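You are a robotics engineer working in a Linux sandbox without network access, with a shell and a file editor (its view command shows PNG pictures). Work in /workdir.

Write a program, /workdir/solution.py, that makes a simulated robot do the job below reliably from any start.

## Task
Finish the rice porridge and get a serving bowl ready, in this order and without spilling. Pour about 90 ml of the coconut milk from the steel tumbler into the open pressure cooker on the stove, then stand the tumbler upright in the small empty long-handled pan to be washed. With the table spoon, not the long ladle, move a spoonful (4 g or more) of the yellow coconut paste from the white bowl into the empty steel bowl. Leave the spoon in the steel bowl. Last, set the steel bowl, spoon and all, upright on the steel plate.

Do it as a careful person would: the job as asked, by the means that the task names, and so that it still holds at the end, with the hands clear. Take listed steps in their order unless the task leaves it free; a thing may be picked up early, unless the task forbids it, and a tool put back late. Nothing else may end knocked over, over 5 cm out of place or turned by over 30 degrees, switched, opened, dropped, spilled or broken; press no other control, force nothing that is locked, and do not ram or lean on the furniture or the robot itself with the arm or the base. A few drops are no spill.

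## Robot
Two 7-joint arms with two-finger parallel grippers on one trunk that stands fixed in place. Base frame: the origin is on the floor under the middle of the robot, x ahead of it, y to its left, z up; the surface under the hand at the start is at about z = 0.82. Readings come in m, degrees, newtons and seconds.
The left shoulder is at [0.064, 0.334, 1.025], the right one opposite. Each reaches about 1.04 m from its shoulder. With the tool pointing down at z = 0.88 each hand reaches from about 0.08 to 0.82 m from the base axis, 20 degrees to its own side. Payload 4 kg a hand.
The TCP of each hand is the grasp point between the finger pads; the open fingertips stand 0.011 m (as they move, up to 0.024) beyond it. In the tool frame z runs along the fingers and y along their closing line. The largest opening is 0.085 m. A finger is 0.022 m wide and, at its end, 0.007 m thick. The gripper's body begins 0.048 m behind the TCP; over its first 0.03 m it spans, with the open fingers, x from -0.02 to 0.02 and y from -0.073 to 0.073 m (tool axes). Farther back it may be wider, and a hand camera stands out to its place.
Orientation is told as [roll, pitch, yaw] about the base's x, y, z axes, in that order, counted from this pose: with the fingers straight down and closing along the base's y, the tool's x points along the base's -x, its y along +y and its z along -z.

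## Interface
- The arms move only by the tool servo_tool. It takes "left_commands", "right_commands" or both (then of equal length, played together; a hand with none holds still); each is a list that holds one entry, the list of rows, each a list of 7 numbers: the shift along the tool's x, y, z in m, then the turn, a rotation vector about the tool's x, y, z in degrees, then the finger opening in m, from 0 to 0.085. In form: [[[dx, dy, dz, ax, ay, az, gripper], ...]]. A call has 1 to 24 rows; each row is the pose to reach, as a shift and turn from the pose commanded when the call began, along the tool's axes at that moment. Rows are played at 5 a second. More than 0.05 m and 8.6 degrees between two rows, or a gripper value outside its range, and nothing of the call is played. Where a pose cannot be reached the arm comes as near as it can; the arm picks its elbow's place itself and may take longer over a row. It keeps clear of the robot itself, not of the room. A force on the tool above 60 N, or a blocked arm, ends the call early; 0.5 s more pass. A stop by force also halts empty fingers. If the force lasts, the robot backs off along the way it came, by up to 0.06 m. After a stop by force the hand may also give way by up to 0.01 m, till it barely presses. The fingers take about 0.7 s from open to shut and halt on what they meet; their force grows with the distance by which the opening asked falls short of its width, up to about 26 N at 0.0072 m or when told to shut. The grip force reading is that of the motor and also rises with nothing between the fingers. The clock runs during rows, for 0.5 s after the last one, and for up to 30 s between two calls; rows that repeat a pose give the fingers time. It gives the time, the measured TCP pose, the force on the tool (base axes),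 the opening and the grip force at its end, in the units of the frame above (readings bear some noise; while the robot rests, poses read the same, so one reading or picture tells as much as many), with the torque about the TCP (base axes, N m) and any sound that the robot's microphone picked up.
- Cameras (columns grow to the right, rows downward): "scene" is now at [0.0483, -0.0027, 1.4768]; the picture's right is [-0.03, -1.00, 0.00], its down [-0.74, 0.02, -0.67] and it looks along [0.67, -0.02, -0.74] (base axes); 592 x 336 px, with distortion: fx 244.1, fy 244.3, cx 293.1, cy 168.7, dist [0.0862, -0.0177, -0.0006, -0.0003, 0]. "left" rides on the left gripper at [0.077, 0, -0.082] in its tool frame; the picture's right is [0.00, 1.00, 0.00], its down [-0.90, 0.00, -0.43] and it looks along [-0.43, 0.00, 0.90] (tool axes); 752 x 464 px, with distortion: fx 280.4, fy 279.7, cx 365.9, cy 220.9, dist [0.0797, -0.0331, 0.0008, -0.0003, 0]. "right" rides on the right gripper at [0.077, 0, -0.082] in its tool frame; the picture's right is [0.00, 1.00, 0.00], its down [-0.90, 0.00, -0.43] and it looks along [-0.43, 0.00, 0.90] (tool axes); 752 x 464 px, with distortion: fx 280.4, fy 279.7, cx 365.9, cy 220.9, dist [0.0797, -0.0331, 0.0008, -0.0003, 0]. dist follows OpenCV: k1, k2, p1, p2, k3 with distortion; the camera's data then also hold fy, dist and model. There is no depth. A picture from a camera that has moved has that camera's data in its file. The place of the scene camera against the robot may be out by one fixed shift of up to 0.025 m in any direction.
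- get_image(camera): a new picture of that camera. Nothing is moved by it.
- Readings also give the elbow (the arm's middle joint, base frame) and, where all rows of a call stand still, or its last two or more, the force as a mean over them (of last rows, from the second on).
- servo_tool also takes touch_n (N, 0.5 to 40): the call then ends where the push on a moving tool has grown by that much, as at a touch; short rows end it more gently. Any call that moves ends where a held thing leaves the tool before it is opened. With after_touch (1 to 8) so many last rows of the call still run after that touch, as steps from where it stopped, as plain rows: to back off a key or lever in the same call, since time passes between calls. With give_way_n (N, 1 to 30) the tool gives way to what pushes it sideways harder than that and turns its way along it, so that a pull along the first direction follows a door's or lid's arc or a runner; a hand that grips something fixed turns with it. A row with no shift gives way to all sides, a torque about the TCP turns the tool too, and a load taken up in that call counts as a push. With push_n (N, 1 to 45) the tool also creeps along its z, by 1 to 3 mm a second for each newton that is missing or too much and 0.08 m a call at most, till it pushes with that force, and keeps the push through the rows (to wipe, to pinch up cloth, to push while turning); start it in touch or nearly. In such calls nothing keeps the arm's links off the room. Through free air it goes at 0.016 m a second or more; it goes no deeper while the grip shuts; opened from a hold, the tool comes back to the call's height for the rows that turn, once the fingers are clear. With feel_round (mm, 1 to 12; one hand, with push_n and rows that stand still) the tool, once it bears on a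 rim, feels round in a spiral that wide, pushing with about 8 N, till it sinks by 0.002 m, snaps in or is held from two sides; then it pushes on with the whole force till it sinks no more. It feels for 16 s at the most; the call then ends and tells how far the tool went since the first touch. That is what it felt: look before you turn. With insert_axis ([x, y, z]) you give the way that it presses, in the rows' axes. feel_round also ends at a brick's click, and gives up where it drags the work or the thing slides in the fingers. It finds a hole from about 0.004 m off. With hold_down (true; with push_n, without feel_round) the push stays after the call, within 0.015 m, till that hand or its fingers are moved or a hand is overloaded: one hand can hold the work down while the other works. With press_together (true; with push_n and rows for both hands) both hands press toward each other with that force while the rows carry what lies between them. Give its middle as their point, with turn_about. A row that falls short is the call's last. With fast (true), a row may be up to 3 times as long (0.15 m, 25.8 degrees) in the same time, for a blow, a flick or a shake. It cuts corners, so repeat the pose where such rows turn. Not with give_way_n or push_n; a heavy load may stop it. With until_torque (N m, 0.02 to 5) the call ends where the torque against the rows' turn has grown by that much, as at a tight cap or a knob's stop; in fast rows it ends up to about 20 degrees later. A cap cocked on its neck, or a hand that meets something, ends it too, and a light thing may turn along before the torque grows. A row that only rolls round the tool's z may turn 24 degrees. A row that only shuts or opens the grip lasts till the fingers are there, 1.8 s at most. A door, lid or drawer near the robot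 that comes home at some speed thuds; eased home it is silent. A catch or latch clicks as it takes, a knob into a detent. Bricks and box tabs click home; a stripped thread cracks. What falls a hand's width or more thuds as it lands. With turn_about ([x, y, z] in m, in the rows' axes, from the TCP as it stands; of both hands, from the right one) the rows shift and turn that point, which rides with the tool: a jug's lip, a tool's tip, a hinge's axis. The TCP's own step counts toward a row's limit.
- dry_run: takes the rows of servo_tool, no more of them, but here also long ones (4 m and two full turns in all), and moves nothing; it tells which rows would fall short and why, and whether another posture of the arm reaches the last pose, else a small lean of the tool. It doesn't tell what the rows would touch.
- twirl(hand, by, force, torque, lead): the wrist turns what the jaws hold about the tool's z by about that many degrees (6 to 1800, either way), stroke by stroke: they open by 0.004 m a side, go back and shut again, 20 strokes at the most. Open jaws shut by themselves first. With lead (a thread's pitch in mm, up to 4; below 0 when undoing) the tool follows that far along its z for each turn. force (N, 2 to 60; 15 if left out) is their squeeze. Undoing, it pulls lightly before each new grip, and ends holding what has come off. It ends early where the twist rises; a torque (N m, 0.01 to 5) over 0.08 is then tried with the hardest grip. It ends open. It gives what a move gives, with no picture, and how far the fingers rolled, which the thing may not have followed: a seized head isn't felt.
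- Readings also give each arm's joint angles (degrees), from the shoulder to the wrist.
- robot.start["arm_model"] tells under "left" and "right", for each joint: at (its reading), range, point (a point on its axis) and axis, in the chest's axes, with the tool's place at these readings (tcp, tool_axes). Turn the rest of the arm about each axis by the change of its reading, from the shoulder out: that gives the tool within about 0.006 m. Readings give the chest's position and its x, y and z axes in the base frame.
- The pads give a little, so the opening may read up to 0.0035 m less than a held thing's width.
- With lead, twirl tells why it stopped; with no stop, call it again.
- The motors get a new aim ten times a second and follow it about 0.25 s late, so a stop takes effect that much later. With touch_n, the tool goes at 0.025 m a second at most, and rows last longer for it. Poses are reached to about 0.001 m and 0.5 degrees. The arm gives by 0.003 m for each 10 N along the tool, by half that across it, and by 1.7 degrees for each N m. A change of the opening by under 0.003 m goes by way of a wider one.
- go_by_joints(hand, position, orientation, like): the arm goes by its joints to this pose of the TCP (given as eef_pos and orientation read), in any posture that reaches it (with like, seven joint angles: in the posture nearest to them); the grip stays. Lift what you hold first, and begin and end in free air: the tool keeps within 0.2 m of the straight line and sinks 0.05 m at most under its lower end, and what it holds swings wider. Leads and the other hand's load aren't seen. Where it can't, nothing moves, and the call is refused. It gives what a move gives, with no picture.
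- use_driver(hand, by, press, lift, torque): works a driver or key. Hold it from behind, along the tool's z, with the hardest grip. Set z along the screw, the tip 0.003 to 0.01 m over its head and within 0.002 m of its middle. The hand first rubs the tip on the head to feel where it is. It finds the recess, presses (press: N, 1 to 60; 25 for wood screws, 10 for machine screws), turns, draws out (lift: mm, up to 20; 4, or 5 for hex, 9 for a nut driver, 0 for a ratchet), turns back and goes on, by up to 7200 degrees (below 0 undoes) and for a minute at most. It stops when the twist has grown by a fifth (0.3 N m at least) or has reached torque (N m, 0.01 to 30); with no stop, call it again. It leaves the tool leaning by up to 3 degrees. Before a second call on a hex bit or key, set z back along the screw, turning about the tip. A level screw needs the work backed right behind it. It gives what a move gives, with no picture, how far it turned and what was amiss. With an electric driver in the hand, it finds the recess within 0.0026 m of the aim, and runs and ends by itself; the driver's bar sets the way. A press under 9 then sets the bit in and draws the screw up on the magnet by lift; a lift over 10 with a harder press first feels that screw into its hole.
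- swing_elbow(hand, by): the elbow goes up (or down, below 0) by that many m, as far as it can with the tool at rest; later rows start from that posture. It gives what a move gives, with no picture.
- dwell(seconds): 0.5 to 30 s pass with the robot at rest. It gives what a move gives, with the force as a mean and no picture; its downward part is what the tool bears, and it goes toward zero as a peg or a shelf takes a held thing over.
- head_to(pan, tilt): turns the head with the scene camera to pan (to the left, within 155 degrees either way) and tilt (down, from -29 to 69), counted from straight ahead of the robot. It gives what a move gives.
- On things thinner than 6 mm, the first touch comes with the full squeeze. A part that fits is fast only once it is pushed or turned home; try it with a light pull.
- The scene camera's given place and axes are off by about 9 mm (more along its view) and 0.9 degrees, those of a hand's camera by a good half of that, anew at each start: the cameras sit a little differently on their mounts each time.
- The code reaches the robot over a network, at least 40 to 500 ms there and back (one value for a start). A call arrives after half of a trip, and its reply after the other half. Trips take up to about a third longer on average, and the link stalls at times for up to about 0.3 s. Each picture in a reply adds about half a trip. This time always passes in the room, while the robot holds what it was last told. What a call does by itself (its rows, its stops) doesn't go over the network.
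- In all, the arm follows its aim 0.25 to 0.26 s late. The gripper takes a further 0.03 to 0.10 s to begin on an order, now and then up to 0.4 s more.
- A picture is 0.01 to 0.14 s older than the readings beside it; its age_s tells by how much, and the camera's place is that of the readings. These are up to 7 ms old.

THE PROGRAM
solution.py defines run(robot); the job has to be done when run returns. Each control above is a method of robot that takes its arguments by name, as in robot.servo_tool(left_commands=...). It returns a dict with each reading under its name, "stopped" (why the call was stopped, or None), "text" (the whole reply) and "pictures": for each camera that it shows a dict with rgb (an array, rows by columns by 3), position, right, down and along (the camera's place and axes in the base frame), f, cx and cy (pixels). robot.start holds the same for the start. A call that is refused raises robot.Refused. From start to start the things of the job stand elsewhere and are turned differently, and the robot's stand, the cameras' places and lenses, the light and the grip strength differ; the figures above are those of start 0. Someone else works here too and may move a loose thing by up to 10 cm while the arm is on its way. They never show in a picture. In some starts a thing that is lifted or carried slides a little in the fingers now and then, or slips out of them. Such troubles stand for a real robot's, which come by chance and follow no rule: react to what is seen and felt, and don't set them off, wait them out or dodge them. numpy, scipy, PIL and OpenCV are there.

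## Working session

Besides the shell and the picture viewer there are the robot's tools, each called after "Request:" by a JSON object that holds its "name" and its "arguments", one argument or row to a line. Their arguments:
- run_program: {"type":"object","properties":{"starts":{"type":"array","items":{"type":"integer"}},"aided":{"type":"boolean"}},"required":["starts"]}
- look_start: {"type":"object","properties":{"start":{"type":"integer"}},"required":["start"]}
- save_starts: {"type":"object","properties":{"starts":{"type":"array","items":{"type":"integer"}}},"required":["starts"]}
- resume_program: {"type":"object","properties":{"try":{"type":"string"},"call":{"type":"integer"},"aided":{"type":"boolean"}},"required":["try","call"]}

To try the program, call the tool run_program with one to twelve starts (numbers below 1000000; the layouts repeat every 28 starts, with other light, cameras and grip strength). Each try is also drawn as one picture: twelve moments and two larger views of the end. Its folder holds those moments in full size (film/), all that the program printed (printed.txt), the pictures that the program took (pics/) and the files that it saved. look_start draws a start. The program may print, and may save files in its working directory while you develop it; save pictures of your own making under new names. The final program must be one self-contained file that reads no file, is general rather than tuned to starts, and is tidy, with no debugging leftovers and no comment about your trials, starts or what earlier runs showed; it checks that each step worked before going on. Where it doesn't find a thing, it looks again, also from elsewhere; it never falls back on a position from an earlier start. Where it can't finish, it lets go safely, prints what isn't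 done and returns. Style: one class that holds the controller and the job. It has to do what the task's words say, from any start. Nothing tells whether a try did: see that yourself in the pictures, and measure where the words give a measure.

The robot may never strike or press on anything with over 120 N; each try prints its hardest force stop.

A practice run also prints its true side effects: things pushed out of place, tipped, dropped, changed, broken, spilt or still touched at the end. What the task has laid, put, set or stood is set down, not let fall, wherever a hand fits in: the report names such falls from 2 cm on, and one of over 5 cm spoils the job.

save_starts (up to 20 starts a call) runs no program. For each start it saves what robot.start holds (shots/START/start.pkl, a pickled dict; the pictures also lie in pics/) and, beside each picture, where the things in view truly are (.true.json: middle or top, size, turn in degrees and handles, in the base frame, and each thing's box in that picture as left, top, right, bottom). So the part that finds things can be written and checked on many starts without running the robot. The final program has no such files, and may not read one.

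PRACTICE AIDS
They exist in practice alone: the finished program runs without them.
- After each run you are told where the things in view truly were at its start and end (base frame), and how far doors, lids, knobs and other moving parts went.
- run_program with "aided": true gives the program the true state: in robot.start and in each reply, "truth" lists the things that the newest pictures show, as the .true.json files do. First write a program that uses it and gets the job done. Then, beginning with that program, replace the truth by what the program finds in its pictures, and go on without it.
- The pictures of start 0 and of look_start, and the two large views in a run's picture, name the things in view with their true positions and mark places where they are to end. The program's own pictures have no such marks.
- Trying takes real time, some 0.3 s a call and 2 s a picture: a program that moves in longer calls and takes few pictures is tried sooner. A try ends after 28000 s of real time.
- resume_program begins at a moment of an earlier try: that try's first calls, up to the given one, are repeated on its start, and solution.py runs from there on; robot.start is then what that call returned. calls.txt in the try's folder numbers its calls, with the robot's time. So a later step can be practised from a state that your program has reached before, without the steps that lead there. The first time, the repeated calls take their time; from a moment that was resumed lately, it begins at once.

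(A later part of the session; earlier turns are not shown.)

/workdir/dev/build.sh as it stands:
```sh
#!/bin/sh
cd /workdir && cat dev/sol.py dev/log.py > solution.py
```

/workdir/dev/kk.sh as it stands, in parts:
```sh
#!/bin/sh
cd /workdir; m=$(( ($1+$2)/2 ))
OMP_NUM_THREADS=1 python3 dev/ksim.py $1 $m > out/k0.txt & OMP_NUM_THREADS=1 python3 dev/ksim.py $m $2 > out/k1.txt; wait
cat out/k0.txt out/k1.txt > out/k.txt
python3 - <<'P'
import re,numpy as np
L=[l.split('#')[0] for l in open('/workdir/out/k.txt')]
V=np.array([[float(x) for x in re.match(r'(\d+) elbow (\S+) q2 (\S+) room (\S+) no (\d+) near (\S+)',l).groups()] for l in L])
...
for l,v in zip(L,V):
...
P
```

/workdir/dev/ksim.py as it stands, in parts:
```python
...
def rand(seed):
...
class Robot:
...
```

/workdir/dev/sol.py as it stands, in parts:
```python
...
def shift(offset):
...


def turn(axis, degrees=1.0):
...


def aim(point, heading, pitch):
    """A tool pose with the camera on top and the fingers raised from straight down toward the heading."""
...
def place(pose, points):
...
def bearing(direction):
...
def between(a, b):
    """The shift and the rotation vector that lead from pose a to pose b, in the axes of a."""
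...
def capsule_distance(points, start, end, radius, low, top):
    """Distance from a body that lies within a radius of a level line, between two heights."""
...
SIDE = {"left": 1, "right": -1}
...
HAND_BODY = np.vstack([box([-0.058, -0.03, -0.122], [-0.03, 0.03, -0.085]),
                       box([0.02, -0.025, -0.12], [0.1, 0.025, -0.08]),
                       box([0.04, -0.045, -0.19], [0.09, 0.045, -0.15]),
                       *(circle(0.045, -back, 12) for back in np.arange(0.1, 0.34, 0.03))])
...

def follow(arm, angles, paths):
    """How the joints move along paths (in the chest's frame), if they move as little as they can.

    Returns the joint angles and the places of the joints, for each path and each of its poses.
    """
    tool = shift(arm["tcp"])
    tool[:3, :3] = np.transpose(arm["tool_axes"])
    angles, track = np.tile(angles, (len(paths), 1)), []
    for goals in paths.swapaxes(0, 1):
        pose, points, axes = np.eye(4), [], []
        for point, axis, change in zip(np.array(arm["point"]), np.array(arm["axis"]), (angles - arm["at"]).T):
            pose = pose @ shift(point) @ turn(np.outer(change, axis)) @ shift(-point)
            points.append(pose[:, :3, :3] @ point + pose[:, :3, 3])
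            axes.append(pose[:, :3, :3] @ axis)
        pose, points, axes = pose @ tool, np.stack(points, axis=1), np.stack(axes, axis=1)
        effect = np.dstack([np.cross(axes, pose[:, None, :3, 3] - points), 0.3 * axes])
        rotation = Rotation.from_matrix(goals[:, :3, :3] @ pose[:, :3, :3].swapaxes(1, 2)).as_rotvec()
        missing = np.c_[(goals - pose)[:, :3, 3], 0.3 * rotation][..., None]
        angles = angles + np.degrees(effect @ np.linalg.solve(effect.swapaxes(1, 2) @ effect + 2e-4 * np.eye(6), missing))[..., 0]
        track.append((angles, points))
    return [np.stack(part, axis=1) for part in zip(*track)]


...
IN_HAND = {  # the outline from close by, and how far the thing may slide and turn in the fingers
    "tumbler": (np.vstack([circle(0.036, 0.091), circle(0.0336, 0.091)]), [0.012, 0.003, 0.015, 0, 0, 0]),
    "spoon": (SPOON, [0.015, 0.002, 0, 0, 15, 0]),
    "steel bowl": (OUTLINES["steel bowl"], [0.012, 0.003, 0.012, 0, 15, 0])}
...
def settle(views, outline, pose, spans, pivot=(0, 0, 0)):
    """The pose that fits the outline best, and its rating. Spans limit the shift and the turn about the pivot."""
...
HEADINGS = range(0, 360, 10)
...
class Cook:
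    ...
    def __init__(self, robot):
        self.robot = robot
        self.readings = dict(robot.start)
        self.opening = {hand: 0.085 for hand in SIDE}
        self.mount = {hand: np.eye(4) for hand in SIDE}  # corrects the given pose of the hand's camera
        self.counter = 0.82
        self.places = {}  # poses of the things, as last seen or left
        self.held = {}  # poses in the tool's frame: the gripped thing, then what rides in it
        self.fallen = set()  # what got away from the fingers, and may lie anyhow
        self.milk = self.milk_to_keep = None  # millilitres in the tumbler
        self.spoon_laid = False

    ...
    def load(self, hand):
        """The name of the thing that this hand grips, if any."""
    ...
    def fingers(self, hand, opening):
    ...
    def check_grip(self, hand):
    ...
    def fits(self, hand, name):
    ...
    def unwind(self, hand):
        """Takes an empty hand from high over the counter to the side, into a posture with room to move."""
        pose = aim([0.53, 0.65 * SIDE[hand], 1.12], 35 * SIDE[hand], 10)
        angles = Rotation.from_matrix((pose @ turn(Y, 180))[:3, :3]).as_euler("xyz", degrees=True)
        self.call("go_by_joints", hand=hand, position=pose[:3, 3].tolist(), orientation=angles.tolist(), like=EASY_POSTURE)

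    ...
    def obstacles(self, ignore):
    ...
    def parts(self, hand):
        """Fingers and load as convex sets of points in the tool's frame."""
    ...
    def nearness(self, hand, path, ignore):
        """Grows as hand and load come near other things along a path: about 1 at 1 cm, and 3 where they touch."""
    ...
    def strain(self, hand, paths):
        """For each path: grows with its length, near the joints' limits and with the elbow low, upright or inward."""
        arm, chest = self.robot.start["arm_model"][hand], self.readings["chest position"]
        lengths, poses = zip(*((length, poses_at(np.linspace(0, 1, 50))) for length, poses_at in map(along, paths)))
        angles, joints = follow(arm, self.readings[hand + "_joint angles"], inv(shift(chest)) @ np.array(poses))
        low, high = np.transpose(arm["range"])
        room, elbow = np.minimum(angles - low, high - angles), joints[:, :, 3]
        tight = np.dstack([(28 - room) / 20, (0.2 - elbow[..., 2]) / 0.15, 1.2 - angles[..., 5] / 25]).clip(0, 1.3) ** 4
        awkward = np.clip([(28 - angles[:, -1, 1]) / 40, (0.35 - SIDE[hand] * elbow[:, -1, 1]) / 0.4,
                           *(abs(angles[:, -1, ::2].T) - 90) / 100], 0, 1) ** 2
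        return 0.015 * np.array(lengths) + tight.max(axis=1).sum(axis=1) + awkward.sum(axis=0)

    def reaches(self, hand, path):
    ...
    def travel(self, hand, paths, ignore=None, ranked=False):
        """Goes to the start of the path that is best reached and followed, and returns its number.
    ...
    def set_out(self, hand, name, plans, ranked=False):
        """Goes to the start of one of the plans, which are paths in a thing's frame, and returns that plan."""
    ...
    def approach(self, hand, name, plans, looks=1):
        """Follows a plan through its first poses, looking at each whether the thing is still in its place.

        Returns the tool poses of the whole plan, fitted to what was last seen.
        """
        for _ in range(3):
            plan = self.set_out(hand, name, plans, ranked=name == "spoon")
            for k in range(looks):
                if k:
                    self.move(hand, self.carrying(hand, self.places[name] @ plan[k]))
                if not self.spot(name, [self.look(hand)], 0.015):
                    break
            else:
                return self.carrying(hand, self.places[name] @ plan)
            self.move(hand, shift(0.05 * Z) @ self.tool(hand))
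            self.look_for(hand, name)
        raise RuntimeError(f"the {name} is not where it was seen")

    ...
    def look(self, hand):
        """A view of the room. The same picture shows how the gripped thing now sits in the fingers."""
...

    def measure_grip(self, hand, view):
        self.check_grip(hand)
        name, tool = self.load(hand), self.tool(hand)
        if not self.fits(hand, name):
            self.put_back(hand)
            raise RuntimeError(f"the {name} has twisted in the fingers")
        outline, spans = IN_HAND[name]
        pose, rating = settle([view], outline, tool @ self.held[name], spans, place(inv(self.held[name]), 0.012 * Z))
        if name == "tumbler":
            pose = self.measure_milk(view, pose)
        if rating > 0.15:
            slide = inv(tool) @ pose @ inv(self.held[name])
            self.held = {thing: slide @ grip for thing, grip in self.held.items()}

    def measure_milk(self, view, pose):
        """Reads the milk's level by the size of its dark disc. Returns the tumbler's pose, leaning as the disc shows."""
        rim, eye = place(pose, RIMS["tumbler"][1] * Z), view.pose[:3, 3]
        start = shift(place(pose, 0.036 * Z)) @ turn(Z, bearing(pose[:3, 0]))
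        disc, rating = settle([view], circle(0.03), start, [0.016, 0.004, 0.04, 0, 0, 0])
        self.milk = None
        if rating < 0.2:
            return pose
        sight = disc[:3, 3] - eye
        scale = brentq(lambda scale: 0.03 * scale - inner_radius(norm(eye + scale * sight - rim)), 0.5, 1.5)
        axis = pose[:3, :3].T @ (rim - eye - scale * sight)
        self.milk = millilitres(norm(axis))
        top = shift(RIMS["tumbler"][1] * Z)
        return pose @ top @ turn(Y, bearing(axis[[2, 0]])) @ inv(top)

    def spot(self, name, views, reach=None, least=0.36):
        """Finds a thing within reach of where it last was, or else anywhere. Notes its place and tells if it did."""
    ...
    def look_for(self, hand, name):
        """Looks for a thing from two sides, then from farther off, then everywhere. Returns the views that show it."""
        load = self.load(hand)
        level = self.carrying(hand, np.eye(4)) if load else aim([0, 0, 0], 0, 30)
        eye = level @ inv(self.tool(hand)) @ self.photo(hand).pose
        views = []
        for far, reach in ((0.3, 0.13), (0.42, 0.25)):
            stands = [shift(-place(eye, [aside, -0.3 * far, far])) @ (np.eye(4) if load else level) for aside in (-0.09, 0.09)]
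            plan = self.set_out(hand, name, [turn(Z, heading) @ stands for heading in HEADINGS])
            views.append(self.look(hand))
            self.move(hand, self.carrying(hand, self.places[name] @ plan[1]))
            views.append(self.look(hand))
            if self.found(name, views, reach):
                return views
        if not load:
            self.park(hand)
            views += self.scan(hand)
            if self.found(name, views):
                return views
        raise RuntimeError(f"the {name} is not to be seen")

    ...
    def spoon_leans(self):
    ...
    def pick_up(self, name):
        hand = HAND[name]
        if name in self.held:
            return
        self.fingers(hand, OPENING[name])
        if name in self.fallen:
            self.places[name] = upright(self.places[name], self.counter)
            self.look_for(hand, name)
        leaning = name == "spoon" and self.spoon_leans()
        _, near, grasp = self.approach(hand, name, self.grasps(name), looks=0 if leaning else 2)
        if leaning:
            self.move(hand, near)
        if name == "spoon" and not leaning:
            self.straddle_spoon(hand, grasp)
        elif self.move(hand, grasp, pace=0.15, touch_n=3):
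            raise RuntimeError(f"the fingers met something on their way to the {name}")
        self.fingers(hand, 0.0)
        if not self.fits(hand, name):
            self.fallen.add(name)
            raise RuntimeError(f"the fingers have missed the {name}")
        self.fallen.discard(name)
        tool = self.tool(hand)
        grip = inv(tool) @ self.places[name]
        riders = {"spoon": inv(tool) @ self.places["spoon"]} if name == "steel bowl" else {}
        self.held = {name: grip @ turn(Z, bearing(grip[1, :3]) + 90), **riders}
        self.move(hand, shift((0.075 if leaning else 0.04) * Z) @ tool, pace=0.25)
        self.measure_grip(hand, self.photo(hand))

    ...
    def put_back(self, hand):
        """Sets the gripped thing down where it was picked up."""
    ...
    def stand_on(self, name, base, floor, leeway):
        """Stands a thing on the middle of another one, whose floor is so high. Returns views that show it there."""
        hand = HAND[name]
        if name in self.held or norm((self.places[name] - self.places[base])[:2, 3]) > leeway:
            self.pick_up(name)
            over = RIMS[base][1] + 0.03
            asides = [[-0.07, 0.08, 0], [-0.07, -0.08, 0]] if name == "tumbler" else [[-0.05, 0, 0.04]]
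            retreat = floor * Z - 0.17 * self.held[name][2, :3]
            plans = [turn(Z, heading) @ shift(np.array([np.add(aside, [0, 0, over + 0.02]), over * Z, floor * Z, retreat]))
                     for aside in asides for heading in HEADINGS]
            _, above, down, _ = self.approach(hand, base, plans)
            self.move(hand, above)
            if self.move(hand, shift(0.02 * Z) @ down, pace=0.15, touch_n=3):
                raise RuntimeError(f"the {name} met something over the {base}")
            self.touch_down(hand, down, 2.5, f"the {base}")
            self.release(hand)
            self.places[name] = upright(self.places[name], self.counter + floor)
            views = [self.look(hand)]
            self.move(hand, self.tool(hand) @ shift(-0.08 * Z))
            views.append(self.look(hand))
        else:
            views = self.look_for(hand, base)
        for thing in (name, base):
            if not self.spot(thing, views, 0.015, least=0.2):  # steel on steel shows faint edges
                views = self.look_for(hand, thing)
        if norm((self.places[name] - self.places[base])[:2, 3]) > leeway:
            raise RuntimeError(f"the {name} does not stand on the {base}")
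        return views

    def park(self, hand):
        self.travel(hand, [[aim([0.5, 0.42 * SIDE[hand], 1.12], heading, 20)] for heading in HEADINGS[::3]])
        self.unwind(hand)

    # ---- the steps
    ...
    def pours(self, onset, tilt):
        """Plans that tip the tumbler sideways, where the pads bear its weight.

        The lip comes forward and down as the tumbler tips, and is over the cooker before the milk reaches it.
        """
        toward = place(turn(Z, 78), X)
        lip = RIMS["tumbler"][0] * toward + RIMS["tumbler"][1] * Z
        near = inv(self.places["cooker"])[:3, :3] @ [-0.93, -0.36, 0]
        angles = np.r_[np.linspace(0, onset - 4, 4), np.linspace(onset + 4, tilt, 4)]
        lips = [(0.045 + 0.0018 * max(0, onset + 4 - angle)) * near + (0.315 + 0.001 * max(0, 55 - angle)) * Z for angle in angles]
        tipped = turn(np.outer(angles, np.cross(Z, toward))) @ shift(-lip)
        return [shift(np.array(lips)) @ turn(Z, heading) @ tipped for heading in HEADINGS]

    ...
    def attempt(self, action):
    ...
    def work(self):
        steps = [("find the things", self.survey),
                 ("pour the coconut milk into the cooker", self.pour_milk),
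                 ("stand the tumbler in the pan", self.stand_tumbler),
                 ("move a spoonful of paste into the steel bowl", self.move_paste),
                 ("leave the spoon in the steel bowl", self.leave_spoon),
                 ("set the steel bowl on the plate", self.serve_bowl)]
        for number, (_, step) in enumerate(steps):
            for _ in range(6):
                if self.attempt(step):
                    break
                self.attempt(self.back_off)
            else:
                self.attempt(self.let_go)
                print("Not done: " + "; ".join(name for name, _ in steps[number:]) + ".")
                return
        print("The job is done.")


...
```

```bash
cd /workdir; python3 - <<'P'
s=open('dev/sol.py').read()
def rep(a,b):
    global s
    assert s.count(a)==1,(a,s.count(a)); s=s.replace(a,b)

# reach term
rep('''def follow(arm, angles, paths):''','''def resting(hand):
    """A tool pose high up and out at the hand's own side."""
    return aim([0.53, 0.65 * SIDE[hand], 1.12], 35 * SIDE[hand], 10)


def spare_reach(arm, paths):
    """For each path (in the chest's frame), how much farther the arm could stretch at its farthest pose."""
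    shoulder, elbow, wrist = np.array(arm["point"])[1::2]
    wrists = paths[..., :3, 3] - norm(wrist - arm["tcp"]) * paths[..., :3, 2]
    return norm(elbow - shoulder) + norm(wrist - elbow) - norm(wrists - shoulder, axis=2).max(axis=1)


def follow(arm, angles, paths):''')
rep('''        angles, joints = follow(arm, self.readings[hand + "_joint angles"], inv(shift(chest)) @ np.array(poses))
''','''        poses = inv(shift(chest)) @ np.array(poses)
        angles, joints = follow(arm, self.readings[hand + "_joint angles"], poses)
''')
rep('''        return 0.015 * np.array(lengths) + tight.max(axis=1).sum(axis=1) + awkward.sum(axis=0)
''','''        stretched = np.maximum(0, 0.015 - spare_reach(arm, poses)) / 0.004
        return 0.015 * np.array(lengths) + tight.max(axis=1).sum(axis=1) + awkward.sum(axis=0) + stretched
''')
rep('''        """For each path: grows with its length, near the joints' limits and with the elbow low, upright or inward."""''',
'''        """For each path: grows with its length, near the arm's limits and with the elbow low, upright or inward."""''')
rep('''        pose = aim([0.53, 0.65 * SIDE[hand], 1.12], 35 * SIDE[hand], 10)
        angles = Rotation''','''        pose = resting(hand)
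        angles = Rotation''')
rep('''        self.travel(hand, [[aim([0.5, 0.42 * SIDE[hand], 1.12], heading, 20)] for heading in HEADINGS[::3]])
        self.unwind(hand)
''','''        if norm((self.tool(hand) - resting(hand))[:3, 3]) > 0.02:
            self.travel(hand, [[aim([0.5, 0.42 * SIDE[hand], 1.12], heading, 20)] for heading in HEADINGS[::3]])
            self.unwind(hand)
''')

# approach
rep('''        for _ in range(3):
            plan = self.set_out(hand, name, plans, ranked=name == "spoon")
''','''        unmoved = False  # whether a wider look has found it in the place where a close one did not
        for _ in range(3):
            plan = self.set_out(hand, name, plans, ranked=name == "spoon")
''')
rep('''                if not self.spot(name, [self.look(hand)], 0.015):
''','''                if not self.spot(name, [self.look(hand)], 0.015) and not unmoved:
''')
rep('''            self.look_for(hand, name)
        raise RuntimeError(f"the {name} is not where it was seen")''','''            before = self.places[name]
            self.look_for(hand, name)
            unmoved = norm((self.places[name] - before)[:2, 3]) < 0.006
        raise RuntimeError(f"the {name} is not where it was seen")''')

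# grip measure
a=s.index('    def measure_grip(self, hand, view):'); b=s.index('    def measure_milk(')
s=s[:a]+'''    def measure_grip(self, hand, view):
        """Follows how the gripped thing slides in the fingers. If it sits badly, it is put back for a new grasp."""
        self.check_grip(hand)
        name, tool = self.load(hand), self.tool(hand)
        outline, spans = IN_HAND[name]
        for _ in range(4 * self.fits(hand, name)):
            pose, rating = settle([view], outline, tool @ self.held[name], spans, place(inv(self.held[name]), 0.012 * Z))
            if name == "tumbler":
                pose = self.measure_milk(view, pose)
            slide = inv(tool) @ pose @ inv(self.held[name]) if rating > 0.15 else np.eye(4)
            self.held = {thing: slide @ grip for thing, grip in self.held.items()}
            if norm(slide[:3, 3]) < 0.006:
                break
        offset, rotation = map(norm, between(inv(self.first_grip), inv(self.held[name])))
        if not self.fits(hand, name) or name == "tumbler" and (offset > 0.016 or rotation > 14):
            self.put_back(hand)
            raise RuntimeError(f"the {name} has slid too far in the fingers")

'''+s[b:]
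rep('''        self.fallen = set()''','''        self.first_grip = None  # how the gripped thing sat in the fingers when it was picked up
        self.fallen = set()''')
rep('''        self.held = {name: grip @ turn(Z, bearing(grip[1, :3]) + 90), **riders}
''','''        self.first_grip = grip @ turn(Z, bearing(grip[1, :3]) + 90)
        self.held, self.places[name] = {name: self.first_grip, **riders}, tool @ self.first_grip
''')
rep('''        if name in self.fallen:
            self.places''','''        if name in self.fallen or name == "spoon" and self.spoon_leans():
            self.places''')

# look_for
rep('''        views = []
        for far, reach in ((0.3, 0.13), (0.42, 0.25)):
            stands = [shift(-place(eye, [aside, -0.3 * far, far])) @ (np.eye(4) if load else level) for aside in (-0.09, 0.09)]
''','''        aside = 0.65 if load == "tumbler" else 0.3  # the tumbler hides the middle of the picture
        sights = [eye[:3, :3] @ [side * aside, -0.3, 1] for side in (-1, 1)]
        views = []
        for height, reach in ((0.3, 0.13), (0.4, 0.25)):
            stands = [shift(sight * height / sight[2] - eye[:3, 3]) @ (np.eye(4) if load else level) for sight in sights]
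''')
rep('''[[-0.07, 0.08, 0], [-0.07, -0.08, 0]]''','''[[-0.07, 0.13, 0], [-0.07, -0.13, 0]]''')
rep('''(0.045 + 0.0018 * max(0, onset + 4 - angle))''','''(0.05 + 0.0018 * max(0, onset + 4 - angle))''')
rep('''            for _ in range(6):
                if self.attempt(step):
                    break
                self.attempt(self.back_off)
            else:
                self.attempt(self.let_go)
''','''            for start_afresh in (False, True) * 3:
                if self.attempt(step):
                    break
                self.attempt(self.back_off)
                if start_afresh:
                    self.attempt(self.let_go)
            else:
''')
open('dev/sol.py','w').write(s)
P
grep -n "def look_for" -A24 dev/sol.py; dev/kk.sh 0 40
```

```text
677:    def look_for(self, hand, name):
678-        """Looks for a thing from two sides, then from farther off, then everywhere. Returns the views that show it."""
679-        load = self.load(hand)
680-        level = self.carrying(hand, np.eye(4)) if load else aim([0, 0, 0], 0, 30)
681-        eye = level @ inv(self.tool(hand)) @ self.photo(hand).pose
682-        aside = 0.65 if load == "tumbler" else 0.3  # the tumbler hides the middle of the picture
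683-        sights = [eye[:3, :3] @ [side * aside, -0.3, 1] for side in (-1, 1)]
684-        views = []
685-        for height, reach in ((0.3, 0.13), (0.4, 0.25)):
686-            stands = [shift(sight * height / sight[2] - eye[:3, 3]) @ (np.eye(4) if load else level) for sight in sights]
687-            plan = self.set_out(hand, name, [turn(Z, heading) @ stands for heading in HEADINGS])
688-            views.append(self.look(hand))
689-            self.move(hand, self.carrying(hand, self.places[name] @ plan[1]))
690-            views.append(self.look(hand))
691-            if self.found(name, views, reach):
692-                return views
693-        if not load:
694-            self.park(hand)
695-            views += self.scan(hand)
696-            if self.found(name, views):
697-                return views
698-        raise RuntimeError(f"the {name} is not to be seen")
699-
700-    def calibrate(self, views):
701-        """Fits the cameras' mounts and the counter's height, so that all views agree on the counter's grain."""
40 fail 0 trouble 0 elbow<1.1 1 q2<-20 1 room<6 2 no>0 0 near>1.5 6
1 elbow 1.23 q2 -5 room 8 no 0 near 1.6 11s  
13 elbow 1.22 q2 -5 room 8 no 0 near 1.6 12s  
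20 elbow 1.01 q2 -7 room 8 no 0 near 1.6 10s  
21 elbow 1.23 q2 -8 room 8 no 0 near 1.6 10s  
24 elbow 1.27 q2 -5 room 8 no 0 near 1.6 10s  
34 elbow 1.22 q2 -5 room 8 no 0 near 1.6 11s  
```

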